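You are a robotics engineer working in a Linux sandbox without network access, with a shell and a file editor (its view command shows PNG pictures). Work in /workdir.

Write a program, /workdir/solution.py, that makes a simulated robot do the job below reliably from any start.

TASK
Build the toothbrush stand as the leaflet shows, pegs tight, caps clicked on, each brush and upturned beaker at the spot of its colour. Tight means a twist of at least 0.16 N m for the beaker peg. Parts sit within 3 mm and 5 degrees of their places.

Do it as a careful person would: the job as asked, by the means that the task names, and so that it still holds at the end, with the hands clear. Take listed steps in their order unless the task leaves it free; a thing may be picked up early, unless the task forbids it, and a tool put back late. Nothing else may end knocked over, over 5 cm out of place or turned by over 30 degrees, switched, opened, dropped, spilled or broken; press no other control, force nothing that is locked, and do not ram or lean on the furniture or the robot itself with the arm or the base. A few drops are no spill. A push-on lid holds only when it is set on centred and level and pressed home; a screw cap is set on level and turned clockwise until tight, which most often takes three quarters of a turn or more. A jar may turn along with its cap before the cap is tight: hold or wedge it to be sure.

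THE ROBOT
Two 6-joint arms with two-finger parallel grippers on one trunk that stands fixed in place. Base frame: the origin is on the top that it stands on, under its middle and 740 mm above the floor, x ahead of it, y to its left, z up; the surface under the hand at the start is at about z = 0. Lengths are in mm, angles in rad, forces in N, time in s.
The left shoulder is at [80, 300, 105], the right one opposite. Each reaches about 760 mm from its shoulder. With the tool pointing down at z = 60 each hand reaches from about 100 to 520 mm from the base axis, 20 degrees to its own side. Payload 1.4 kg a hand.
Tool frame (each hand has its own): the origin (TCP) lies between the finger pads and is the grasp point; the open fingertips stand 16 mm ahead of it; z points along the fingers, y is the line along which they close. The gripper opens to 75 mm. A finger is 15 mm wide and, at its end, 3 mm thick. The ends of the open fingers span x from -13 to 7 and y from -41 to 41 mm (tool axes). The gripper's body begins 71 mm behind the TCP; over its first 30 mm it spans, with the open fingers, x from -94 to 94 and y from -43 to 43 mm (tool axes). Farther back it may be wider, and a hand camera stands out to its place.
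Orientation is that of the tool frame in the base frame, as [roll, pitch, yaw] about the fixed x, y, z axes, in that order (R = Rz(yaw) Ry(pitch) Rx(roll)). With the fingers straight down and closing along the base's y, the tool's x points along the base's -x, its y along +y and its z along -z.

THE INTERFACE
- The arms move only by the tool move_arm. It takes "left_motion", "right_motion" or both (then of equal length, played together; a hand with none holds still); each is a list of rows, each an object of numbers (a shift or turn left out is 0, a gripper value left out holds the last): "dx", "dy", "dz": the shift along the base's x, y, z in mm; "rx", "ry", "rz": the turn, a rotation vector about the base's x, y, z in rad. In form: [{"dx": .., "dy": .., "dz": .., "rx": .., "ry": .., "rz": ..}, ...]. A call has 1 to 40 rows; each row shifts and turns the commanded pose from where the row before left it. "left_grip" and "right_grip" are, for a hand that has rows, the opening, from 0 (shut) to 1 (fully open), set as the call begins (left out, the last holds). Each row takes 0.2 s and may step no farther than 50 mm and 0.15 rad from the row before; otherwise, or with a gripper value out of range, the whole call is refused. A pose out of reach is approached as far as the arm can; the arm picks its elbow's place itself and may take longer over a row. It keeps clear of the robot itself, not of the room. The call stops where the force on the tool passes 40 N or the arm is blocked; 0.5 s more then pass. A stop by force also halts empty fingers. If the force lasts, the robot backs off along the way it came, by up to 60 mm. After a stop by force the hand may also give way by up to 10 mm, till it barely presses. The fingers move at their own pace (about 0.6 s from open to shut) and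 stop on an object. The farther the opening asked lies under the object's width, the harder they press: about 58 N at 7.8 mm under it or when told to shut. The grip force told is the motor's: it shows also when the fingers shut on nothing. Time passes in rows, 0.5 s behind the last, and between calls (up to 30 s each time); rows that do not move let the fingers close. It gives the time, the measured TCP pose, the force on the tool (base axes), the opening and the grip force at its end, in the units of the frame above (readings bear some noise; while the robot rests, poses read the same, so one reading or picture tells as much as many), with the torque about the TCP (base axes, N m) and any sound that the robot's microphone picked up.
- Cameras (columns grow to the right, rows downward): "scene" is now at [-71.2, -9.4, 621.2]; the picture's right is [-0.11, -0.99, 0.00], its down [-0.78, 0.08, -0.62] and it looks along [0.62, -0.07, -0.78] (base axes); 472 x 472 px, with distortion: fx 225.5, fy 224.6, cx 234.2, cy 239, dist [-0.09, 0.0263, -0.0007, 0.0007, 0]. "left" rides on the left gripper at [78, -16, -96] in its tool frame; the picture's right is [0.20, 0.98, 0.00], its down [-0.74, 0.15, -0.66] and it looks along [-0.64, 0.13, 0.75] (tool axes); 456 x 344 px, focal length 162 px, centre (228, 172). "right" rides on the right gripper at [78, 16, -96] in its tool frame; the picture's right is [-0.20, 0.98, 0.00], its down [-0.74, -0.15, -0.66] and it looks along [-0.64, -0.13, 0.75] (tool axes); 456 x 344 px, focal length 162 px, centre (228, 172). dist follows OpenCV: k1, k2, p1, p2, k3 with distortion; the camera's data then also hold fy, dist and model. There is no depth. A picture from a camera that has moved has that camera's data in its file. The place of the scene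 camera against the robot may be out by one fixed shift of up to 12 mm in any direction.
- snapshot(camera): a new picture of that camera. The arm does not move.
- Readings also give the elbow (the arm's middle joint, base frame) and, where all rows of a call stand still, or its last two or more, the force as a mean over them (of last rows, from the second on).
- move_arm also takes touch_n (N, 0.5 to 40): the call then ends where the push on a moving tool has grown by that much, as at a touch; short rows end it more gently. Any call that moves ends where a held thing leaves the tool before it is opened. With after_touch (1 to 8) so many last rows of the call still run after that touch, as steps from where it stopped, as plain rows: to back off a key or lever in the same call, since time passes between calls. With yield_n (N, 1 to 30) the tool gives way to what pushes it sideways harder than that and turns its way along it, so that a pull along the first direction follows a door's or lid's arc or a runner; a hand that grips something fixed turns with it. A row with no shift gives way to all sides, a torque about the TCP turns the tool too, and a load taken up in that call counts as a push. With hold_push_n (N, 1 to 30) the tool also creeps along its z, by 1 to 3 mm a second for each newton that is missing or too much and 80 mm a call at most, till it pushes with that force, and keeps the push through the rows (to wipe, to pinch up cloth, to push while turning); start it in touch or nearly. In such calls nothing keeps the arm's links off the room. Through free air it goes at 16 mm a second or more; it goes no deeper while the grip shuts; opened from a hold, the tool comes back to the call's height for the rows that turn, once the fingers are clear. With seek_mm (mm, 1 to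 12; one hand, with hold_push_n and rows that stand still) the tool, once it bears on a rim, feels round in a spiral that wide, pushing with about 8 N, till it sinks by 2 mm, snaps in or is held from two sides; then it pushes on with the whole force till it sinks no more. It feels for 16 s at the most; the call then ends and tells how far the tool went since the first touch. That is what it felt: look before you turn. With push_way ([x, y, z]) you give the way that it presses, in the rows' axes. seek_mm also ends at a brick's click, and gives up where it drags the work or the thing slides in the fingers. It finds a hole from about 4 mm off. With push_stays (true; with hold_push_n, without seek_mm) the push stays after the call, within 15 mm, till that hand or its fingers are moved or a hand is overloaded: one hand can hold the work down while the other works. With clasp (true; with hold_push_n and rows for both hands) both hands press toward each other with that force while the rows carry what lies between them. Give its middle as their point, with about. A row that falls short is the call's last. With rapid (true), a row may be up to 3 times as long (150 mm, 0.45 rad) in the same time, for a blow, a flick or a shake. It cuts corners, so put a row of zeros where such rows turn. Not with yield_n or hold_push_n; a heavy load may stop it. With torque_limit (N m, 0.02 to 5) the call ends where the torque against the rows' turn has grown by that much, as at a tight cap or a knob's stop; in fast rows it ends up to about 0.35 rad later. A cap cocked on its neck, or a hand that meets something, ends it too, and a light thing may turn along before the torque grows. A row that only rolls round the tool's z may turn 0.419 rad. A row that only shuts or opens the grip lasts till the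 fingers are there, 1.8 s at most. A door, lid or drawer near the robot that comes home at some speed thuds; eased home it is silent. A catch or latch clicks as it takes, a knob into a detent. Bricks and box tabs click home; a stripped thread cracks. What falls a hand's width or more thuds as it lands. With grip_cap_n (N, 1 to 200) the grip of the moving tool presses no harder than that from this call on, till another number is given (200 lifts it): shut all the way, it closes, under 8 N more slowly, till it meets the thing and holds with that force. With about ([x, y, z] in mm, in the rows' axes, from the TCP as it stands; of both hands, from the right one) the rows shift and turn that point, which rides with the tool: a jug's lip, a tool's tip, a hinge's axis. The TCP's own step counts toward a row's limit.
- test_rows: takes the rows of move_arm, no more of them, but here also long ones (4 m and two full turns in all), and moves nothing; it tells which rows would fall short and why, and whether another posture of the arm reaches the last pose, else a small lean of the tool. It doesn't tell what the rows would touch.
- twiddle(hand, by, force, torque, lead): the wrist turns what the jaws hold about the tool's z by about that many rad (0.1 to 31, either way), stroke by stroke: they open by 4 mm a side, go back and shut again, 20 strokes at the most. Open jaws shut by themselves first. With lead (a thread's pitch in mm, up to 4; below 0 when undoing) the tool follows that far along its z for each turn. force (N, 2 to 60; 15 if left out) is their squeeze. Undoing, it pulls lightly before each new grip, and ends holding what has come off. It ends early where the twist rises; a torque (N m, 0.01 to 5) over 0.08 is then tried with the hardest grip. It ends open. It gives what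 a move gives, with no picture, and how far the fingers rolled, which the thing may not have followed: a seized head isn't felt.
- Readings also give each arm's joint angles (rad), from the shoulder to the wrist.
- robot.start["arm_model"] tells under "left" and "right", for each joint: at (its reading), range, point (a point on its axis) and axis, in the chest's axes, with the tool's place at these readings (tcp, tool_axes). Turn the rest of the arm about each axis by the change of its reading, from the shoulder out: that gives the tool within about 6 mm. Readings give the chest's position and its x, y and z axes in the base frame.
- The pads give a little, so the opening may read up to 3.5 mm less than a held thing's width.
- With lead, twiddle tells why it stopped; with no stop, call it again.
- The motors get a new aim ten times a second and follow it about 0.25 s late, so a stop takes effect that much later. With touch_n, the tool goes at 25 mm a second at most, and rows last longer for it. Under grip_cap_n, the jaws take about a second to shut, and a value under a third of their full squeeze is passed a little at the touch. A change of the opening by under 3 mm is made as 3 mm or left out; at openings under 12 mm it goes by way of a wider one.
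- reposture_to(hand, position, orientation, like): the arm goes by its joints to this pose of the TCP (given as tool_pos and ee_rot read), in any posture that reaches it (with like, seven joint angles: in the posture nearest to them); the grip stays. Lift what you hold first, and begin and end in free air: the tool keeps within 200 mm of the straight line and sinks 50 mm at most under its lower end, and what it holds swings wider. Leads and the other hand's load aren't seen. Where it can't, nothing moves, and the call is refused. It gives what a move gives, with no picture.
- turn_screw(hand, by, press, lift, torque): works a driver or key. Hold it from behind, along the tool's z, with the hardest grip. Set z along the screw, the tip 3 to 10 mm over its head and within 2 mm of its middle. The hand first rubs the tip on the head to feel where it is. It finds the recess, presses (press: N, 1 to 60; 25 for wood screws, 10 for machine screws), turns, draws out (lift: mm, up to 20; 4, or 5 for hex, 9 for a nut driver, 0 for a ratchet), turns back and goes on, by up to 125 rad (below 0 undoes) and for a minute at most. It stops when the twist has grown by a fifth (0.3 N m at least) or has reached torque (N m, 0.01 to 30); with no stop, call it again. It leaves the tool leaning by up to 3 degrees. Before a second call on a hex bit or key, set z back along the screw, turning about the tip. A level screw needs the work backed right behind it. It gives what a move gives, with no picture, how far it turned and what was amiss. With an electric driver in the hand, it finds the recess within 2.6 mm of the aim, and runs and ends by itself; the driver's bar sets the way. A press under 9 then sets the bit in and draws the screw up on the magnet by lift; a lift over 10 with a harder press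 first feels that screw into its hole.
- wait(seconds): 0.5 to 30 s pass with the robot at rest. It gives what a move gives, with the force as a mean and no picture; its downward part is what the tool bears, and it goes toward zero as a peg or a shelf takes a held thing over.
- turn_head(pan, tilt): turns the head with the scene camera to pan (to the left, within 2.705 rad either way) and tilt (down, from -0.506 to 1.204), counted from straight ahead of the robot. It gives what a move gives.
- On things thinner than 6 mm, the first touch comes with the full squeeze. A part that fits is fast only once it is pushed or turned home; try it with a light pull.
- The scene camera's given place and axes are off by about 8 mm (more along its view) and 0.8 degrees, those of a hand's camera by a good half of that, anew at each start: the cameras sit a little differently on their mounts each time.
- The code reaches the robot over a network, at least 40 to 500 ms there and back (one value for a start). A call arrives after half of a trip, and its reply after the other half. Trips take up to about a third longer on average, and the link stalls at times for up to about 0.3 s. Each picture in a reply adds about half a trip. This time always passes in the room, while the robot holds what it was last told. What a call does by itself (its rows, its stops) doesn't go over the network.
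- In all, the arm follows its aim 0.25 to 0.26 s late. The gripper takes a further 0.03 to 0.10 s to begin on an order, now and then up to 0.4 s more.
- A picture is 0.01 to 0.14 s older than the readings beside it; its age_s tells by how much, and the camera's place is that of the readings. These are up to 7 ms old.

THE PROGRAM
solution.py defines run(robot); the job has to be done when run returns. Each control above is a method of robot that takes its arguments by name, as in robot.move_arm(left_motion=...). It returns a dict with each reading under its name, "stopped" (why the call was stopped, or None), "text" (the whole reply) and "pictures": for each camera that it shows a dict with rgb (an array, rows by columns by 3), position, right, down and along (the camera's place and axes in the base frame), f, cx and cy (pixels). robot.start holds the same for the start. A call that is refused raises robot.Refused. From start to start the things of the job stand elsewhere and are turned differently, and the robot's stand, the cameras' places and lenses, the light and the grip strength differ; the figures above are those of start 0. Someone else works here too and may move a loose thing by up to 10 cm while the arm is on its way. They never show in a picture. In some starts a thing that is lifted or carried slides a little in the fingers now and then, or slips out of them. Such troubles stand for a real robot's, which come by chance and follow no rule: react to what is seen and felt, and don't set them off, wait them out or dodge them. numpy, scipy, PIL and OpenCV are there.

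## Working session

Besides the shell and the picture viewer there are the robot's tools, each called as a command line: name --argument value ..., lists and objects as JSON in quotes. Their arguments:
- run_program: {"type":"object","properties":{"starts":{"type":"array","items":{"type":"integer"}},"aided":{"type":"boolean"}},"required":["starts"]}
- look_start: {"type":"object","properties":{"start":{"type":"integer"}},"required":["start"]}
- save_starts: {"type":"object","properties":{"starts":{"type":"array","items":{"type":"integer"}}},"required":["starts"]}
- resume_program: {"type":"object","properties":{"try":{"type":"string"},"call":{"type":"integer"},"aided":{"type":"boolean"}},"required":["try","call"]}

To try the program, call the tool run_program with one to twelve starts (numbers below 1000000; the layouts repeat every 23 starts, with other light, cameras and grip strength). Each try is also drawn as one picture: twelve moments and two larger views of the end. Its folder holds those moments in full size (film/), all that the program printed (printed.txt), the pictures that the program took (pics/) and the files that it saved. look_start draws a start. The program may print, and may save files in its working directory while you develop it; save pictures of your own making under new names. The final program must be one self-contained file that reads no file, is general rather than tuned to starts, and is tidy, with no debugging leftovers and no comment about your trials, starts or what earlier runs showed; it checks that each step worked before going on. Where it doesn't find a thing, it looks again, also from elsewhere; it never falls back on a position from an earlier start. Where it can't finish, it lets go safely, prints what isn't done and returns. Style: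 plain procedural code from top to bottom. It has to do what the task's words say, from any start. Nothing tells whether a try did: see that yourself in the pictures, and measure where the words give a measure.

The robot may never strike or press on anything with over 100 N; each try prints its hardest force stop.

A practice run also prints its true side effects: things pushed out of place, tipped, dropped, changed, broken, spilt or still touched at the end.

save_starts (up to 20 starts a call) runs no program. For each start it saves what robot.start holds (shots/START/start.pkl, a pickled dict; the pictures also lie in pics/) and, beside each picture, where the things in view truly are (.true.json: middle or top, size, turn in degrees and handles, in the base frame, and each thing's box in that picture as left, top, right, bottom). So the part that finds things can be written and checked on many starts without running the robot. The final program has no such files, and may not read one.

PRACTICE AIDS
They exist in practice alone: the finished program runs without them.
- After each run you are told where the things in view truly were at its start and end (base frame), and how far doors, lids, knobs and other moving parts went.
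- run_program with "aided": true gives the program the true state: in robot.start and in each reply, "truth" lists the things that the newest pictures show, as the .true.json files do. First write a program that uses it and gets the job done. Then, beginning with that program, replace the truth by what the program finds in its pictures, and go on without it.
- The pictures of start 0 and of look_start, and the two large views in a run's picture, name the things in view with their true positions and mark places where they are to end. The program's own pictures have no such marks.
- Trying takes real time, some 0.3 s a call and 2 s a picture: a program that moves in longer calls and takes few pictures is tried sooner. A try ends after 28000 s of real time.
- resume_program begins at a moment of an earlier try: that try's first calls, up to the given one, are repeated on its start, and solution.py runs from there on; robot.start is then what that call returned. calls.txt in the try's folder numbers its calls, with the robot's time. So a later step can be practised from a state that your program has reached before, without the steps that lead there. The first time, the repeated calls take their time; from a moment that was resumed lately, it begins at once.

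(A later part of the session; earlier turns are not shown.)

View /workdir/v/a.png

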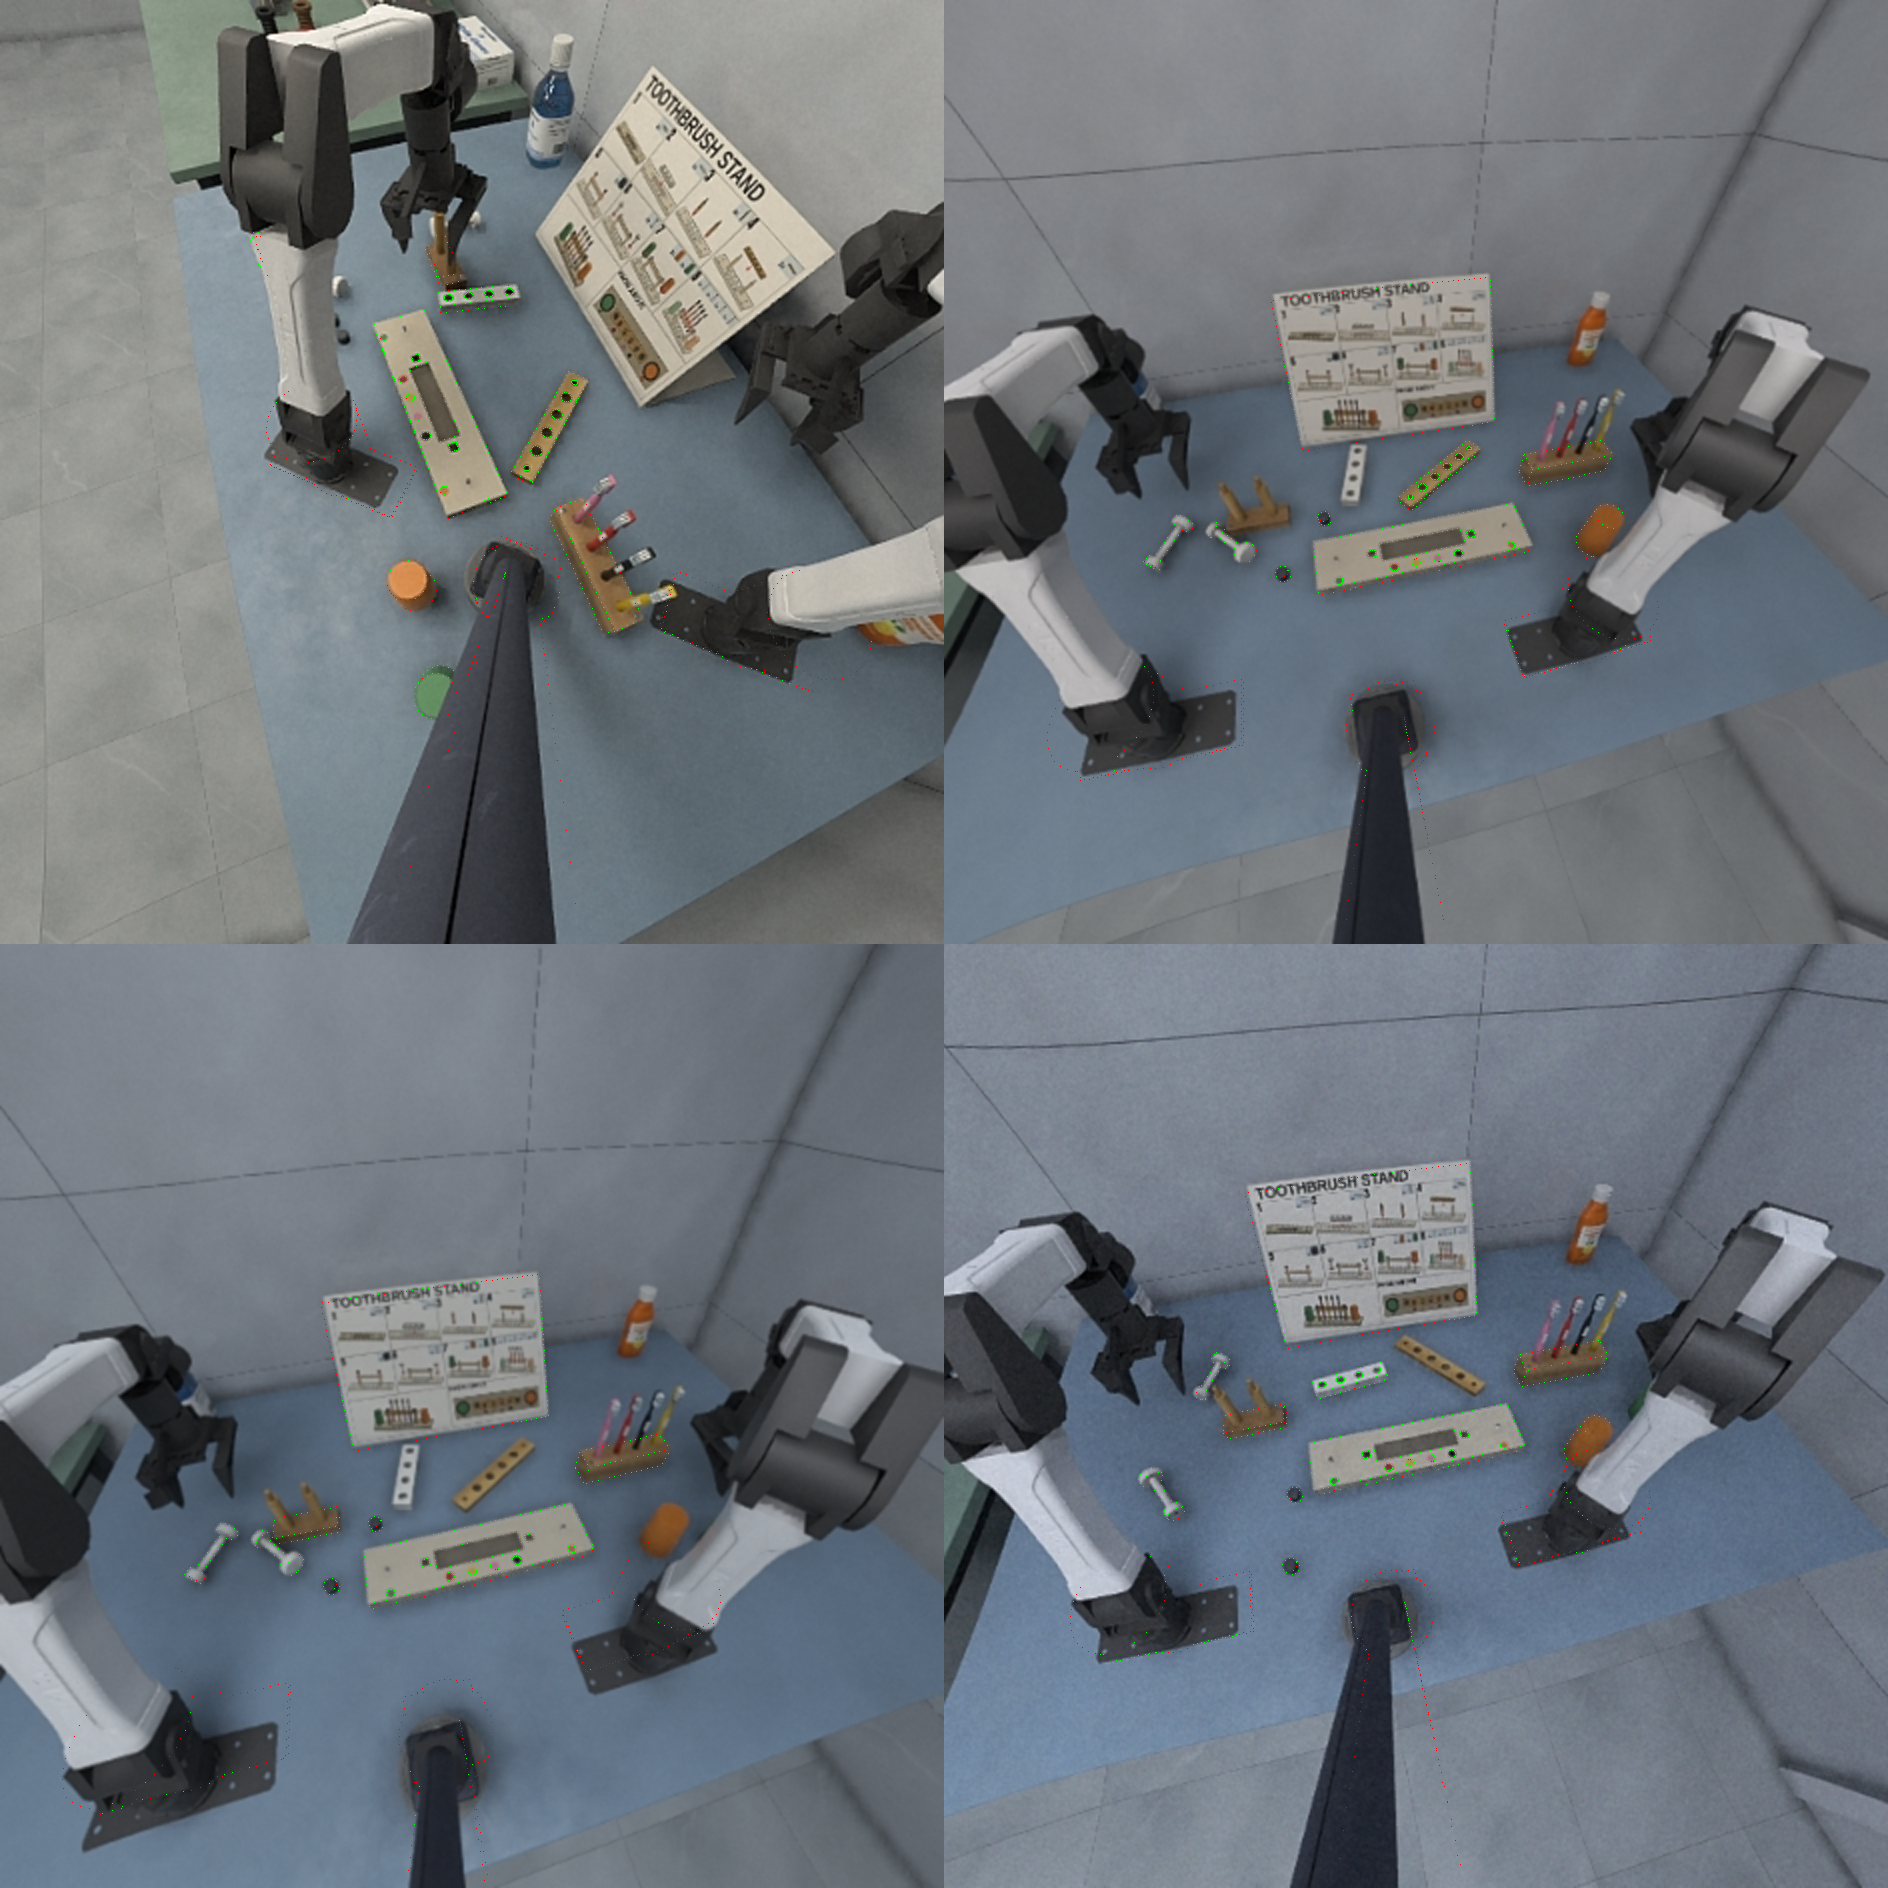

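```bash
cd /workdir; export OMP_NUM_THREADS=1; sed -i 's/        if f:/        if f and f.quality>.95: P=np.linalg.inv(to)@f.best;print(m.carry(P,t.solids[0].corners[[0,1,3,4]]).round().tolist(),P[2,:3])\n        if f:/' dev/t6.py; python dev/t6.py 6,7,9,13,16,22 leaflet | grep '^\['
```

```text
[[404.0, 119.0, 16.0], [558.0, 129.0, 270.0], [440.0, -299.0, 11.0], [594.0, -289.0, 264.0]] [-0.01 -0.08  1.  ]
[[535.0, 184.0, 15.0], [689.0, 183.0, 268.0], [538.0, -236.0, 12.0], [693.0, -237.0, 265.0]] [-0.01 -0.08  1.  ]
[[530.0, 161.0, 0.0], [640.0, 43.0, 249.0], [215.0, -116.0, 9.0], [325.0, -234.0, 258.0]] [ 0.02 -0.11  0.99]
[[521.0, 136.0, 14.0], [673.0, 132.0, 269.0], [519.0, -284.0, 10.0], [671.0, -288.0, 265.0]] [-0.01 -0.07  1.  ]
[[602.0, 227.0, 1.0], [723.0, 120.0, 251.0], [317.0, -81.0, 8.0], [437.0, -188.0, 258.0]] [ 0.02 -0.1   0.99]
```

```bash
cd /workdir/dev; export OMP_NUM_THREADS=1; python - <<'EOF'
from ed import sub
sub('b_parts.py','(x, 38, 265)','(x, 57, 265)')
sub('b_parts.py','(x, 38, 250)','(x, 50, 250)')
s=open('/workdir/src/b_parts.py').read()
a=s.index('def kind(');b=s.index('INVENTORY')
s=s[:a]+'''def kind(solids, symmetry, rests=(), spacing=9.0, coarse=1, holds=(), turns=24, squeeze=200):
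    """A kind of thing. It looks the same in symmetry many turns about its z, and starts in the first of its rests.

    Each hold is (x, z, width, reach): a point of the thing that comes between the pads, reach mm ahead of the TCP.
    """
    return Bag(solids=solids, symmetry=symmetry, rests=list(rests) or [shift()], coarse=coarse, holds=holds, turns=turns,
               squeeze=squeeze, grasps=None, points=surface_points(solids[:1] if coarse > 1 else solids, spacing))


KINDS = {
    "foot": kind(FOOT, 1, spacing=25),
    "leaflet": kind(LEAFLET, 1, spacing=40, coarse=15),
    "rack": kind(RACK, 2),
    "holder": kind(HOLDER, 2),
    "dish": kind(DISH, 2, holds=[(x, 13, 32, 10) for x in (0, -36, 36)], turns=2),
    "post": kind(POST, 4, [lying(9.5, 9.5, 80)], holds=[(0, 75, 19, 4)]),
    "bridge": kind(BRIDGE, 2, holds=[(x, 8, 34, 10) for x in (0, -36, 36)], turns=2),
    "cap": kind(CAP, 24, holds=[(0, 10, 21, 9)]),
    "peg": kind(PEG, 24, [lying(14, 18, 82.5), shift()], holds=[(0, 88.7, 35.5, 4)]),
    "beaker": kind(BEAKER, 24, holds=[(0, 66, 49, 4)], squeeze=14),
    "brush": kind(BRUSH, 1, [lying(6, 6, 100)], holds=[(0, 112, 11.5, 6)]),
}
'''+s[b:]
open('/workdir/src/b_parts.py','w').write(s)

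sub('g_plan.py','''def clearance(''','''def obstacles():
    """The things that stand about, and the room over a fixture whose parts have not all been seen yet."""
    things = [thing for thing in world.things + world.fixed if thing.pose is not None and not thing.holder]
    for name, (holder, holes, depth) in FIXTURES.items():
        fixture = named(holder)[0]
        if fixture.pose is not None and any(thing.pose is None and not thing.handled for thing in named(name)):
            height = depth + KINDS[name].points[:, 2].max()
            things.append(Bag(pose=fixture.pose, solids=[box(0, 0, 0, height, 2 * holes[-1] + 30, 40)]))
    return things


def clearance(''')
sub('g_plan.py','''    for thing in world.things + world.fixed:
        if thing.pose is None or thing.holder or thing is ignoring:
''','''    for thing in obstacles():
        if thing is ignoring:
''')
sub('h_move.py','route(arm, goal, arm.gap if gap is None else max(gap, arm.gap))','route(arm, goal, arm.gap if gap is None else gap)')

# tracking that allows for slips and nudges
s=open('/workdir/src/f_find.py').read()
a=s.index('def track(');b=s.index('def unexplained')
s=s[:a]+'''def play_of(thing):
    """The root of the covariance of a slip in the fingers or of a nudge."""
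    if thing.holder:
        return adjoint(inv(thing.pose)) * [4, 0.3, 4, 0.02, 0.12, 0.02]
    return doubt_of(thing.pose, 4, 0.5, 0.02, 0.08 * (thing.kind.symmetry < 24 or thing.pose[2, 2] < 0.9), thing.points.mean(0))


def track(thing, view):
    """Looks for a thing where it is expected. True if seen, False if it is not there, None if it is out of sight."""
    pose, slopes = expected(thing, view)
    scenery = stage(view)
    edges = visible_edges(view, scenery, thing, pose)
    if (~edges.crease).sum() < 11:
        return None
    covariance = slopes @ world.covariance @ slopes.T + np.diag(2 * thing.coarse * MODEL_ERROR) ** 2
    sighting = fit(view, scenery, thing, pose, root_of(covariance))
    if thing.loose and view.arm and not (convincing(sighting) and sighting.surprise < 4 and sighting.quality > 0.8):
        play = play_of(thing)
        shifted = fit(view, scenery, thing, pose, root_of(covariance + play @ play.T))
        if convincing(shifted) and (not convincing(sighting) or shifted.quality > sighting.quality + 0.1
                                    or sighting.surprise > shifted.surprise + 4):
            print("    shifted", thing.name, untwist(inv(pose) @ shifted.best).round(2))  # dev
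            loosen(thing, play)
            sighting = shifted
    thing.sighting = sighting
    if not convincing(sighting):
        return False
    absorb_sighting(thing, view, sighting)
    return True


'''+s[b:]
open('/workdir/src/f_find.py','w').write(s)
sub('e_vision.py','slot=None, coarse=3)','slot=None, coarse=3, loose=False)')
sub('y_setup.py','holder=None, handled=False, sighting=None','holder=None, loose=bool(kind.holds),\n                                      handled=False, place=None, sighting=None')
sub('i_survey.py','''def named(name):
    return [thing for thing in world.things if thing.name == name]


''','')
sub('d_filter.py','''def add_unknowns(''','''def named(name):
    return [thing for thing in world.things if thing.name == name]


def add_unknowns(''')
sub('d_filter.py','floor=0.0, unseen=None)','floor=0.0, unseen=None, spots=0)')
sub('b_parts.py','''FOOT = [''','''SPOTS = np.array([(x, -31.8, FOOT_TOP) for x in BRUSH_X] + [(x, -36.3, FOOT_TOP) for x in (-STUD_X, STUD_X)])
SPOT_PAINTS = ["red", "yellow", "pink", "dark", "green", "orange"]

FOOT = [''')
sub('i_survey.py','thing.kind.rests)\n','thing.kind.rests[:None if thing.handled else 1])\n')
sub('i_survey.py','''def study(view, first=()):''','''def find_again(thing, view):
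    """A thing that is not where it was may have been moved; it stays on the map unless it turns up elsewhere."""
    pose, thing.pose = thing.pose, None
    if find(thing, view):
        print("    moved", thing.name, carry(pose, thing.points.mean(0)).round(), middle_of(thing).round())  # dev
        return True
    thing.pose = pose
    return False


def read_spots(view):
    """Adds up how much each spot on the foot looks like each paint."""
    seen = carry(expected(named("foot")[0], view)[0], SPOTS)
    pixels, scenery = pixels_of(view, seen), stage(view)
    free = (first_hits(scenery.things, seen)[0] > 0.99) & ~behind_arms(scenery, seen) \\
        & (pixels > 3).all(1) & (pixels < np.array(view.rgb.shape[1::-1]) - 4).all(1)
    world.spots = world.spots + np.array([lookup(likeness(view, paint), pixels[None])[0] * free for paint in SPOT_PAINTS])


def study(view, first=()):''')
sub('i_survey.py','''    missing = [thing for thing in world.things if thing.pose is None]
''','''    if seen.get(id(named("foot")[0])):
        read_spots(view)
    for thing in world.things:
        if seen.get(id(thing)) is False and thing.loose and not thing.holder and thing.place is None \\
                and not (thing.sighting and thing.sighting.quality > 0.45):
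            seen[id(thing)] = find_again(thing, view)
    missing = [thing for thing in world.things if thing.pose is None]
''')
EOF
cat > /workdir/src/j_grasp.py <<'EOF'


# ---------------------------------------------------------------- choosing grasps

SPARE = 7.0


def grasps_of(kind):
    """All ways to hold a kind of thing, by hold and tilt, and by the turn about its z."""
    if kind.grasps is None:
        x, z, width, reach, tilt = np.array([hold + (tilt,) for hold in kind.holds for tilt in np.arange(-12, 12) * PI / 12]).T
        poses = turn(Z, np.arange(kind.turns) * 2 * PI / kind.turns) \
            @ (shift(x, 0, z) @ turn(Y, tilt) @ turn(X, PI) @ shift(z=-reach))[:, None]
        points = carry(inv(poses), kind.points)
        ahead, across, depth = np.moveaxis(points, -1, 0)
        cuts = np.array(FINGER_CUTS)[::-1]
        between = (depth < 16) & (ahead < 10) & (ahead > np.interp(depth, cuts[:, 0], cuts[:, 2]) - 2)
        balls = np.array(HAND_BALLS + CAMERA_BALLS + [(x, -y, z, r) for x, y, z, r in CAMERA_BALLS])
        fits = ((np.abs(across) * between).max(2) < width[:, None] / 2 + 1.5) \
            & ((norm(points[..., None, :] - balls[:, :3], axis=-1) - balls[:, 3]).min((2, 3)) > 4)
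        kind.grasps = Bag(poses=poses, tilt=tilt, width=width, back=np.maximum(28 - (depth * between).min(2), 40),
                          cost=np.where(fits, np.abs(x)[:, None] / 100, np.inf))
    return kind.grasps


def assess(arm, thing, pose, lift, extra=0.0):
    """The cost of each grasp for taking a thing from a pose or leaving it there."""
    grasps = grasps_of(thing.kind)
    tools = pose @ grasps.poses
    costs = np.where(tools[..., 2, 2] < -0.2, grasps.cost + extra, np.inf)
    k = np.nonzero(costs < np.inf)
    stations = [shift(z=height) @ tools[k] for height in (0, 8, lift / 2, lift)] \
        + [tools[k] @ shift(z=-share * grasps.back[k]) for share in (0.5, 1)]
    joints = joints_for(arm, np.array(stations), -0.04)
    reached = ~np.isnan(joints).any((0, 2))
    costs[k] += np.where(reached, 0.5 * (1 + tools[k][:, 2, 2]) + 0.3 * joints[0, :, 4] ** 2 + 0.05 * joints[0, :, 5] ** 2, np.inf)
    if reached.any():
        room = clearance(arm, joints[:, reached].reshape(-1, 6), grasps.width[0] + 2 * SPARE, ignoring=thing).reshape(6, -1)
        costs[k[0][reached], k[1][reached]] += np.where(room.min(0) > 0.5, (2 / (np.maximum(room, 0) + 1)).sum(0), np.inf)
    return costs


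def site(thing, pose, lift, extra=0.0, blocked=()):
    """A pose of a thing with the costs of both arms. Grasps that its symmetry makes alike count as their best one."""
    costs = np.array([assess(arm, thing, pose, lift, extra) for arm in world.arms])
    for k in blocked:
        costs[k] += 3
    costs = costs.reshape(2, costs.shape[1], thing.kind.symmetry, -1)
    return Bag(pose=pose, lift=lift, costs=costs.min(2), copies=costs.argmin(2))


def free_sites(thing, count):
    """Random ways to set a thing down on bare table."""
    others = [other for other in obstacles() if other is not thing]
    points = table_points()
    points = points[np.min([distances(points + [0, 0, 5], other) for other in others], 0) > 50]
    nearness = np.exp(-(norm(points - world.interest, axis=1) / 220) ** 2)
    for point in RANDOM.choice(points, count, p=nearness / nearness.sum()):
        rest = thing.kind.rests[RANDOM.integers(len(thing.kind.rests))]
        pose = shift(*point) @ turn(Z, RANDOM.uniform(-PI, PI)) @ shift(*-carry(rest, thing.points).mean(0)[:2]) @ rest
        outline = carry(pose, thing.points)
        if min(distances(outline, other).min() for other in others) > 25 and all(over_table(p, 60) for p in outline[::10]):
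            yield site(thing, pose, 25)


def plan(thing, goal):
    """The first move on the cheapest way to a site, by way of the table if no single grasp will do."""
    fixed = thing.name in FIXTURES and not thing.handled
    lift = goal.lift if thing.place is not None else named(FIXTURES[thing.name][0])[0].points[:, 2].max() + 12 if fixed else 25
    sites = [site(thing, thing.pose, lift, blocked=thing.missed), goal]
    for count in (0, 60, 120, 240):
        sites += free_sites(thing, count)
        table = np.array([entry.costs.ravel() for entry in sites])
        moves = np.array([(row + table).min(1) for row in table]) + 5
        totals, onward = dijkstra(np.where(moves < np.inf, moves, 0), indices=1, return_predecessors=True)
        if totals[0] < np.inf:
            start, end = sites[0], sites[onward[0]]
            k = np.unravel_index((start.costs + end.costs).argmin(), start.costs.shape)
            grasps, period = grasps_of(thing.kind), start.costs.shape[2]
            which = (k[1], start.copies[k] * period + k[2])
            spin = turn(Z, (end.copies[k] - start.copies[k]) * 2 * PI / thing.kind.symmetry)
            return Bag(arm=world.arms[k[0]], key=(k[0],) + which, grasp=grasps.poses[which], back=grasps.back[which],
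                       width=grasps.width[k[1]], tilt=grasps.tilt[k[1]], lift=lift, spin=spin, end=end, cost=totals[0])
    raise Setback("no way to take the %s to its place" % thing.name)
EOF
python - <<'EOF'
from ed import sub
sub('f_find.py','''def over_table(point):''','''def over_table(point, margin=-10):''')
sub('f_find.py','True) > -10','True) > margin')
sub('y_setup.py','place=None, sighting=None','place=None, missed=[], sighting=None')
EOF
cat > /workdir/dev/fake.py <<'EOF'
from h import *
def truth_world(s):
    """a world filled from the true places"""
    m=load();st=pickle.load(open(f'/workdir/shots/{s}/start.pkl','rb'));m.set_up(m.Bag(start=st));W=m.world
    v=m.view_of('scene',st['pictures']['scene']);m.map_table(v);W.unseen=m.table_points()
    for n in('foot','leaflet'): m.find(m.named(n)[0],v)
    T={}
    for s2 in (s,s+23):
      for f in glob.glob(f'/workdir/shots/{s2}/pics/*.true.json'):
        for t in json.load(open(f))['things']:
            if 'centre' in t and 'size' in t: T[(t['name'],tuple(t['centre']))]=t
    turned=s%23 in(9,15,22);f=m.named('foot')[0];p=f.pose[:2,3]
    c=min([(258,-60),(258,-110),(208,-110),(211,199)],key=lambda c:np.linalg.norm(p-c));f.pose=m.shift(*c)@m.turn(2,np.radians(-135 if turned else -90))
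    m.named('holder')[0].pose=f.pose@m.shift(-275,120);m.named('rack')[0].pose=f.pose@m.shift(315,107)
    for t in W.things:
        nm=(t.paint.replace('dark','black')+' ' if t.name in('brush','beaker') else '')+{'brush':'toothbrush'}.get(t.name,t.name)
        k=next((k for k in T if k[0].endswith(nm)),None)
        if k is None or t.name in('foot','rack','holder'):
            if t.pose is None: print('missing',nm)
            continue
        x=T.pop(k);R=m.turn(2,np.radians(x['yaw']))
        if t.name=='peg':
            t.pose=m.shift(*x['centre'][:2])@R@m.turn(2,PEGYAW)@m.shift(-47.5)@t.kind.rests[0]
        else: t.pose=m.shift(*x['centre'][:2],x['foot_top_z'][0])@R
    back=510
    W.fixed.append(m.Bag(name="wall",paint=None,holder=None,pose=f.pose,solids=[m.box(0,back+50,0,900,2000,100),m.box(0,back-55,0,220,2000,110)]))
    W.interest=f.pose[:3,3]
    for a in W.arms: m.choose_rest(a);a.joints=a.rest
    for a in W.arms: m.choose_rest(a);a.joints=a.rest
    return m,v
PEGYAW=0
if __name__=='__main__':
    ims=[]
    for s in (0,3):
        m,v=truth_world(s);a=[t.pose.copy() for t in m.named('peg')]
        for t in m.named('peg'): t.pose=None
        for t in m.named('peg'): 
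            if m.find(t,v): print(s,m.middle_of(t),np.degrees(np.arctan2(t.pose[1,2],t.pose[0,2])))
        print([(p[:3,3],np.degrees(np.arctan2(p[1,2],p[0,2]))) for p in a])
EOF
cd ..; python dev/fake.py
```

```text
0 [346.84 318.89  16.28] 134.32708206165896
[(array([149.91, 298.34,  13.98]), np.float64(74.0)), (array([341.41, 350.59,  13.98]), np.float64(-45.0))]
3 [274.48 330.65  16.27] 156.35329376401248
[(array([231.96, 341.79,  13.98]), np.float64(-22.000000000000004)), (array([451.97, 235.76,  13.98]), np.float64(96.00000000000001))]
```

```bash
cd /workdir/dev; sed -i 's/^PEGYAW=0/PEGYAW=np.pi/' fake.py; cat > /workdir/src/k_steps.py <<'EOF'


# ---------------------------------------------------------------- taking and setting down

def look(arm, *first):
    return study(snap(arm.side), first)


def set_gap(arm, gap, **options):
    send(arm, [arm.aim], gap, **options)


def relax(arm):
    """Aims the joints at where they are, so that the hand presses on nothing."""
    send(arm, [arm.joints + arm.lag.mean(0)])


def pick(thing, move):
    arm, grip_point = move.arm, np.zeros((1, 3))
    planned = thing.pose @ move.grasp
    go(arm, joints_for(arm, planned @ shift(z=-move.back), 0.04), move.width + 2 * SPARE)
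    for back in (move.back, 12):
        if back < move.back:
            slide(arm, thing.pose @ move.grasp @ shift(z=-back))
        loosen(thing, 0.15 * play_of(thing))
        seen = look(arm, thing)[0]
        if seen is False and back == move.back:
            thing.pose = None
            raise Setback("the %s is not where it was" % thing.name)
        miss = untwist(inv(planned) @ thing.pose @ move.grasp)
        if norm(miss[:3]) > 8 or norm(miss[3:]) > 0.15:
            slide(arm, planned @ shift(z=-move.back))
            raise Setback("the %s lies elsewhere than thought" % thing.name)
    slide(arm, thing.pose @ move.grasp, 4)
    settle(arm, thing.pose @ move.grasp, grip_point, 0.8)
    set_gap(arm, 0, grip_cap_n=thing.kind.squeeze)
    print("    gap", arm.gap, arm.reply[arm.side + "_grasp_force"])  # dev
    if not -4.5 < arm.gap - move.width < 3:
        thing.missed.append(move.key)
        set_gap(arm, move.width + 2 * SPARE)
        slide(arm, tool_now(arm) @ shift(z=-move.back))
        raise Setback("the fingers did not close on the %s" % thing.name)
    miss = untwist(inv(tool_now(arm)) @ thing.pose @ move.grasp)
    pose = twist(miss * [1, 0, 1, 0, 1, 0]) @ inv(move.grasp)
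    believe(thing, pose, adjoint(inv(pose)) * [0.8, 0.4, 0.8, 0.01, 0.015, 0.01])
    arm.held, arm.move, thing.holder, thing.handled, thing.place, thing.missed = thing, move, arm, True, None, []
    slide(arm, shift(z=move.lift) @ tool_now(arm))
    check_held(arm)


def check_held(arm):
    thing = arm.held
    loosen(thing, 0.1 * play_of(thing))
    look(arm, thing)
    print("    held", untwist(thing.pose @ arm.move.grasp).round(3), arm.gap)  # dev
    if arm.gap < arm.move.width - 5:
        raise Setback("the %s slipped out of the fingers" % thing.name)


def let_go(arm):
    thing = arm.held
    relax(arm)
    pose = tool_now(arm) @ thing.pose
    arm.held = thing.holder = None
    believe(thing, pose, doubt_of(pose, 1.5, 1, 0.02, 0.02, thing.points.mean(0)))
    set_gap(arm, arm.move.width + 2 * SPARE)
    slide(arm, tool_now(arm) @ shift(z=-arm.move.back))
    return look(arm, thing)[0]


def tool_for(arm, goal, height):
    return shift(z=height) @ goal @ inv(arm.held.pose)


def height_over(arm, goal):
    """How far the held thing's lower end is above where the goal has it."""
    return (tool_now(arm) @ arm.held.pose)[2, 3] - goal[2, 3]


def bring(arm, goal, lift):
    joints = joints_for(arm, tool_for(arm, goal, lift), 0.04)
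    if np.isnan(joints).any():
        raise Setback("out of the %s arm's reach" % arm.side)
    go(arm, joints)
    check_held(arm)


def set_down(arm, goal):
    bring(arm, goal, 25)
    slide(arm, tool_for(arm, goal, 5))
    slide(arm, tool_for(arm, goal, -1.5), 2, free=False)
    print("    down", height_over(arm, goal).round(2))  # dev
    let_go(arm)


def insert(arm, goal, joint):
    thing = arm.held
    bring(arm, goal, joint.depth + 14)
    ends = carry(thing.pose, joint.ends)
    slide(arm, tool_for(arm, goal, joint.depth + 4))
    for _ in range(3):
        check_held(arm)
        if norm(carry(tool_now(arm), ends) - carry(tool_for(arm, goal, joint.depth + 3), ends), axis=1).max() < 0.5:
            break
        settle(arm, tool_for(arm, goal, joint.depth + 3), ends, 0.4)
    for height in (joint.depth - 4, -2):
        slide(arm, tool_for(arm, goal, height), 2 if height > 0 else 4, free=False)
        print("    in", height, untwist(inv(goal) @ tool_now(arm) @ thing.pose).round(3), arm.reply[arm.side + "_force"], extra(arm.reply))  # dev


def extra(reply):  # dev
    return [l for l in reply["text"].split("\n") if not l.startswith(("left", "right", "time_s", "chest", "head pan", "truth"))]  # dev


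def fit_part(thing, place):
    joint = JOINTS[thing.name]
    grasps = grasps_of(thing.kind)
    extra = np.where((grasps.tilt > joint.tilts[0] - 0.01) & (grasps.tilt < joint.tilts[1] + 0.01), 0.5 * np.abs(grasps.tilt), np.inf)
    while thing.place is None:
        goal = site(thing, named("foot")[0].pose @ place, joint.depth + 14, extra[:, None])
        move = plan(thing, goal)
        print(" move", thing.name, move.arm.side, "tilt %.0f cost %.1f" % (np.degrees(move.tilt), move.cost), move.end.pose[:3, 3].round())  # dev
        pick(thing, move)
        if move.end is goal:
            insert(move.arm, goal.pose @ move.spin, joint)
            thing.place = place
            let_go(move.arm)
            print("  placed", thing.name, untwist(inv(goal.pose @ move.spin) @ thing.pose).round(3))  # dev
        else:
            set_down(move.arm, move.end.pose @ move.spin)


def joint(depth, ends=((0, 0, 0),), tilts=(-0.3, 0.6)):
    return Bag(depth=depth, ends=np.array(ends, float), tilts=tilts)


JOINTS = {
    "dish": joint(6, [(-70, 0, 0), (70, 0, 0)]),
    "post": joint(13),
    "bridge": joint(21, [(-SOCKET_X, 0, 0), (SOCKET_X, 0, 0)]),
    "cap": joint(9),
    "peg": joint(10.5, tilts=(0, 0)),
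    "beaker": joint(84, tilts=(-0.6, 1.1)),
    "brush": joint(94, tilts=(-0.3, 0.8)),
}


def places():
    """The steps of the leaflet: a kind of thing, its paint if that matters, and its place on the foot."""
    brushes, beakers = linear_sum_assignment(-world.spots[:4, :4])[1], linear_sum_assignment(-world.spots[4:, 4:])[1] + 4
    return [("dish", None, shift(z=14.5))] + [("post", None, shift(x, 0, 7.5)) for x in (-SOCKET_X, SOCKET_X)] \
        + [("bridge", None, shift(z=100.8))] + [("cap", None, shift(x, 0, 112.8)) for x in (-SOCKET_X, SOCKET_X)] \
        + [("peg", None, shift(x, 0, FOOT_TOP)) for x in (-STUD_X, STUD_X)] \
        + [("beaker", paint, shift(SPOTS[k, 0], 0, 31.5)) for paint, k in zip(SPOT_PAINTS[4:], beakers)] \
        + [("brush", paint, shift(SPOTS[k, 0], 0, 19)) for paint, k in zip(SPOT_PAINTS, brushes)]
EOF
python - <<'EOF'
from ed import sub
sub('a_geometry.py','from scipy.sparse','from scipy.optimize import linear_sum_assignment\nfrom scipy.sparse')
EOF
cat > t8.py <<'EOF'
from fake import *
for s in (range(23) if sys.argv[1]=='all' else map(int,sys.argv[1].split(','))):
    m,v=truth_world(s);W=m.world;W.spots=np.eye(6);foot=m.named('foot')[0];o='';t0=time.time()
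    for name,paint,place in m.places():
        c=[t for t in m.named(name) if t.place is None and t.pose is not None and paint in(None,t.paint)]
        if not c: continue
        t=c[0];J=m.JOINTS[name];G=m.grasps_of(t.kind)
        extra=np.where((G.tilt>J.tilts[0]-.01)&(G.tilt<J.tilts[1]+.01),.5*abs(G.tilt),np.inf)
        o+=' | '+name
        try:
          for _ in range(4):
            goal=m.site(t,foot.pose@place,J.depth+14,extra[:,None])
            if not (goal.costs<np.inf).any(): o+=' NOGOAL';break
            mv=m.plan(t,goal);a=mv.arm;o+=' %s%.0f:%.1f'%(a.side[0],np.degrees(mv.tilt),mv.cost)
            tool=t.pose@mv.grasp
            if m.route(a,m.joints_for(a,tool@m.shift(z=-mv.back)),mv.width+14) is None: o+=' NOROUTE1'
            a.joints=m.joints_for(a,m.shift(z=mv.lift)@tool);a.held=t;t.holder=a;t.pose=np.linalg.inv(mv.grasp);t.handled=True
            end=mv.end.pose@mv.spin
            if m.route(a,m.joints_for(a,m.shift(z=mv.end.lift)@end@mv.grasp),mv.width) is None: o+=' NOROUTE2'
            a.held=t.holder=None;t.pose=end;a.joints=m.joints_for(a,end@mv.grasp@m.shift(z=-mv.back))
            if m.route(a,a.rest,mv.width+14) is None: o+=' NOROUTE3'
            a.joints=a.rest
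            if mv.end is goal: break
        except m.Setback as e: o+=' FAIL'
        t.place=place;t.pose=foot.pose@place;t.handled=True
    print(s,'%.0fs'%(time.time()-t0),o,flush=True)
EOF
cd ..; export OMP_NUM_THREADS=1; timeout 500 python dev/t8.py 0,3,9
```

```text
0 9s  | dish l0:7.4 | post l-15:6.1 | post l30:6.0 | bridge r15:6.9 | cap l-15:7.3 | cap r30:7.7 | peg NOGOAL | peg NOGOAL | beaker r30:6.8 | beaker r30:6.6 | brush FAIL | brush NOGOAL | brush NOGOAL | brush NOGOAL
3 11s  | dish l15:7.8 | post l-15:6.1 | post l30:6.0 | bridge r15:7.0 | cap l-15:7.3 | cap l30:7.7 | peg NOGOAL | peg NOGOAL | beaker r30:6.5 | beaker r30:7.3 | brush FAIL | brush NOGOAL | brush NOGOAL | brush NOGOAL
9 18s  | dish l0:7.3 | post l15:6.0 | post l15:5.8 | bridge r30:8.6 | cap l15:7.4 | cap l15:7.5 | peg NOGOAL | peg NOGOAL | beaker FAIL | beaker l30:8.4 | brush NOGOAL | brush NOGOAL | brush NOGOAL | brush NOGOAL
```

```bash
cd /workdir; export OMP_NUM_THREADS=1; python - <<'EOF'
import sys;sys.path.insert(0,'dev')
from fake import *
st=pickle.load(open('shots/0/start.pkl','rb'))
A=st['arm_model']['left'];print({k:(v if k!='joints' else [(j['at'],j['range']) for j in v]) for k,v in A.items()} if isinstance(A,dict) else A)
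m,v=truth_world(0);a=m.world.arms[0]
for r in (150,200,250,292,330,400):
    row=[]
    for z in (110,125,140,155,170):
        T=m.shift(60+r,300,z)@m.turn(2,np.arange(24)*np.pi/12)@m.turn(0,np.pi)
        q=m.solve(a.shoulder,T);ok=abs(q[:,5])<1.95
        row.append('%.2f/%.2f'%(np.nanmin(q[ok,3]),np.nanmax(q[ok,3])))
    print(r,row)
EOF
grep -h "reach\|limit" runs/00[67]*/printed.txt | head
```

```text
{'at': [0.00925, 0.43825, 0.0, 1.33151, 1.38457, 1.5605, 0.01379], 'range': [[-2.58309, 3.01942], [-1.53589, 2.05949], [0.0, 0.0], [0.03491, 3.05433], [-1.53589, 1.53589], [0.03491, 3.10669], [-2.05949, 2.05949]], 'point': [[60.0, 300.0, -40.9], [80.0, 299.8, 0.0], [80.0, 299.8, 0.0], [192.0, 298.7, 239.1], [444.0, 296.4, 249.5], [482.6, 296.1, 175.0], [442.6, 296.1, 140.2]], 'axis': [[0.0, 0.0, -1.0], [0.0093, 1.0, 0.0], [0.0, 0.0, 0.0], [0.0093, 1.0, 0.0], [0.0093, 1.0, 0.0], [0.9999, -0.0093, -0.0127], [0.0128, 0.0101, 0.9999]], 'slides': [False, False, False, False, False, False, False], 'tcp': [397.0, 294.5, 9.8], 'tool_axes': [[-0.9999, -0.0045, 0.0128], [-0.0046, 0.9999, -0.01], [-0.0128, -0.0101, -0.9999]]}
150 ['1.30/1.41', '1.36/1.47', '1.42/1.52', '1.48/1.58', '1.54/1.63']
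200 ['1.26/1.32', '1.32/1.38', '1.38/1.44', '1.44/1.49', '1.50/1.55']
250 ['1.26/1.27', '1.32/1.33', '1.38/1.39', '1.44/1.45', '1.50/1.51']
292 ['1.26/1.29', '1.32/1.35', '1.38/1.41', '1.44/1.47', '1.50/1.53']
330 ['1.28/1.34', '1.33/1.40', '1.39/1.46', '1.46/1.53', '1.52/1.59']
400 ['1.37/1.53', '1.43/1.60', '1.49/1.70', '1.56/1.83', '1.64/1.85']
left stopped in row 6 (left hand): the force on the tool passed its limit at 47 N (the readings are from after the stop); the commanded pose is now the measured one ['stops so far: 1, the hardest at 47 N', 'stopped in row 6 (left hand): the force on the tool passed its limit at 47 N (the readings are from after the stop); the commanded pose is now the measured one']
left None ['left hand out of reach, approached as far as the arm can: row 7 (row 7: joint 4 at its end (1 is at the shoulder); short by 5.0 mm and 0.052 rad)', 'stops so far: 1, the hardest at 47 N']
left None ['left hand out of reach, approached as far as the arm can: row 15 (row 15: joint 4 at its end (1 is at the shoulder); short by 5.0 mm and 0.035 rad)', 'stops so far: 1, the hardest at 47 N']
```

```bash
cd /workdir/dev; export OMP_NUM_THREADS=1; python - <<'EOF'
from ed import sub
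sub('c_arm.py','LOWEST = np.array([-2.5, -1.45, 0.35, -1.46, -1.35, -1.97])','LOWEST = np.array([-2.5, -1.45, 0.35, -1.47, -1.35, -1.98])')
sub('c_arm.py','HIGHEST = np.array([2.5, 1.95, 2.85, 1.46, 1.35, 1.97])','HIGHEST = np.array([2.5, 1.95, 2.9, 1.475, 1.35, 1.98])\nLEEWAY = 0.03')
sub('c_arm.py','''def joints_for(arm, tool, leeway=0.0):
    """What the joints read when the tool truly has these poses; NaN beyond their limits."""
    joints = solve(arm.base.pose, tool)
    joints = joints - joint_errors(arm, joints - arm.errors[:6])
''','''def joints_for(arm, tool, leeway=LEEWAY, lean=0.2):
    """What the joints read when the tool truly has these poses; NaN beyond their limits.

    Where the wrist cannot bend down far enough, the tool leans outward, by up to lean.
    """
    def readings(tool):
        joints = solve(arm.base.pose, tool)
        return joints - joint_errors(arm, joints - arm.errors[:6])

    joints = readings(tool)
    excess = np.clip(np.nan_to_num(joints[..., 3]) - HIGHEST[3] - leeway + 0.005, 0, lean)
    if excess.any():
        outward = turn(Z, np.nan_to_num(joints[..., 0]))
        leaning = outward @ turn(Y, -excess) @ inv(outward) @ tool
        joints = readings(pose_of(leaning[..., :3, :3], tool[..., :3, 3]))
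''')
sub('h_move.py','LOWEST - 0.07, HIGHEST + 0.07','LOWEST - 0.058, HIGHEST + 0.058')
sub('h_move.py','start[:3, 3] + steps[:, :3]), 0.04)','start[:3, 3] + steps[:, :3]))')
sub('h_move.py','joints_for(arm, goal, 0.04)','joints_for(arm, goal)')
sub('i_survey.py','joints = joints_for(arm, tools)','joints = joints_for(arm, tools, 0, 0)')
sub('i_survey.py','''    tool, path = tool_now(arm), []
    outward = turn(Z, arm.joints[0])
    for height in np.arange(tool[2, 3] + 20, 235, 20):
        leans = shift(*tool[:2, 3], height) @ outward @ turn(Y, -np.arange(0, 0.9, 0.03)) @ outward.T @ pose_of(tool[:3, :3], [0, 0, 0])
        joints = joints_for(arm, leans, 0.03)
        path += list(joints[~np.isnan(joints[:, 0])][:1])
    if path:
        glide(arm, path, FULL_GAP)
''','''    tool = tool_now(arm)
    path = joints_for(arm, shift(z=np.linspace(15, max(235 - tool[2, 3], 15), 8)) @ tool, lean=0.9)
    if not np.isnan(path[0, 0]):
        glide(arm, path[~np.isnan(path[:, 0])], FULL_GAP)
''')
sub('k_steps.py','planned @ shift(z=-move.back), 0.04)','planned @ shift(z=-move.back))')
sub('k_steps.py','tool_for(arm, goal, lift), 0.04)','tool_for(arm, goal, lift))')
sub('j_grasp.py','''    joints = joints_for(arm, np.array(stations), -0.04)
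''','''    joints = joints_for(arm, np.array(stations), -LEEWAY, np.array([0, 0, 0.03, 0.1, 0.1, 0.2])[:, None])
''')
sub('b_parts.py','holds=[(0, 88.7, 35.5, 4)]','holds=[(0, 88.7, 35.5, reach) for reach in (4, -3)]')
EOF
cat > t9.py <<'EOF'
from fake import *
m,v=truth_world(0);W=m.world;t=m.named('brush')[0];G=m.grasps_of(t.kind)
for v in range(6,19): print('%4.0f'%np.degrees(G.tilt[v]),''.join('.' if c==np.inf else 'o' for c in G.cost[v]),G.back[v].max().round())
foot=m.named('foot')[0]
for pose,lift in((t.pose,62),(foot.pose@m.shift(-54,0,19),108)):
  for a in W.arms:
    C=m.assess(a,t,pose,lift)
    for v in range(6,19): print(a.side,'%4.0f'%np.degrees(G.tilt[v]),''.join('.' if c==np.inf else str(min(9,int(c))) for c in C[v]))
EOF
cd ..; python dev/t9.py;  timeout 500 python dev/t8.py 0,3,9
```

```text
 -90 oooooooooooooooooooooooo 40.0
 -75 oooooooooooooooooooooooo 40.0
 -60 oooooooooooooooooooooooo 40.0
 -45 oooooooooooooooooooooooo 40.0
 -30 oooooooooooooooooooooooo 45.0
 -15 ......o.......ooooooooo. 94.0
   0 .................ooo.... 95.0
  15 ........................ 94.0
  30 ......o...........o..... 90.0
  45 ....ooooo.........o..... 81.0
  60 oooooooooooooo.oo.o.oo.o 56.0
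  75 oooooooooooooooooooooooo 40.0
  90 oooooooooooooooooooooooo 40.0
left  -90 ........................
left  -75 ........................
left  -60 ........................
left  -45 ........................
left  -30 ........................
left  -15 ........................
left    0 ........................
left   15 ........................
left   30 ........................
left   45 ........................
left   60 ........................
left   75 ........................
left   90 ........................
right  -90 ........................
right  -75 ........................
right  -60 ........................
right  -45 ........................
right  -30 ........................
right  -15 ........................
right    0 ........................
right   15 ........................
right   30 ........................
right   45 ........................
right   60 ........................
right   75 ........................
right   90 ........................
left  -90 ........................
left  -75 ......1.................
left  -60 ......1...............1.
left  -45 ......0...............0.
left  -30 ......0...............0.
left  -15 ........................
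left    0 ........................
left   15 ........................
left   30 ..................0.....
left   45 ..................0.....
left   60 ..........0000.00.0.....
left   75 ...........10000011.....
left   90 ........................
right  -90 ........................
right  -75 ......1.......1.........
right  -60 ......1.......0.........
right  -45 ......0.......0.........
right  -30 ......0.................
right  -15 ........................
right    0 ........................
right   15 ........................
right   30 ..................0.....
right   45 ..................0.....
right   60 000...............0.00.0
right   75 01................110000
right   90 ........................
0 25s  | dish l0:7.4 | post l0:5.7 | post l-15:6.0 | bridge r0:6.6 | cap l0:7.2 | cap r30:7.7 | peg l-105:20.0 l-45:12.4 l0:6.0 | peg l60:12.3 r0:5.8 | beaker r30:6.8 | beaker r30:6.6 | brush FAIL | brush NOGOAL | brush NOGOAL | brush NOGOAL
3 23s  | dish l0:7.3 | post l0:5.7 | post l-15:6.0 | bridge r0:6.6 | cap l0:7.2 | cap r-15:7.6 | peg l-45:13.0 l0:6.0 | peg l60:12.4 r0:5.8 | beaker r30:6.5 | beaker r15:6.7 | brush FAIL | brush NOGOAL | brush NOGOAL | brush NOGOAL
9 42s  | dish l-15:7.2 | post l15:5.9 | post l0:5.6 | bridge l15:7.7 | cap l15:7.4 | cap l15:7.5 | peg l75:12.6 l0:5.7 | peg l120:18.4 l60:11.9 l0:5.7 | beaker FAIL | beaker l30:8.4 | brush FAIL | brush NOGOAL | brush NOGOAL | brush NOGOAL
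```

```bash
cd /workdir; export OMP_NUM_THREADS=1; cat > dev/t9.py <<'EOF'
from fake import *
m,v=truth_world(0);W=m.world;t=m.named('brush')[0];G=m.grasps_of(t.kind);a=W.arms[1]
print([ (b.paint,b.pose[:3,3]) for b in m.named('brush')])
allt=list(W.things)
for vv in (14,15,16):
  T=t.pose@G.poses[vv,18]
  S=np.array([m.shift(z=h)@T for h in(0,8,31,62)]+[T@m.shift(z=-G.back[vv,18]*s) for s in(.5,1)])
  q=m.joints_for(a,S);print(q[0],m.clearance(a,q,25.5,ignoring=t),m.clearance(a,q,21.5,ignoring=t))
EOF
python dev/t9.py
```

```text
[('red', array([ 365., -355.,    4.])), ('yellow', array([ 365., -435.,    4.])), ('pink', array([ 365., -315.,    4.])), ('dark', array([ 365., -395.,    4.]))]
[-0.21 -0.17  2.02  0.76 -0.1  -0.18] [-9.63 -9.51 -2.46  7.2   5.3  22.61] [-9.63 -7.51 -1.07  8.49  5.3  22.61]
[-0.25 -0.38  2.29  0.45 -0.17 -0.18] [-6.22 -6.23 -2.51  6.74  6.74 32.32] [-6.22 -6.23 -0.51  8.74  8.74 32.32]
[-0.3  -0.57  2.56  0.11 -0.26 -0.16] [-15.71  -7.71  -0.42   6.74  -1.98  11.76] [-15.71  -7.71  -0.26   8.74  -1.98  11.76]
```

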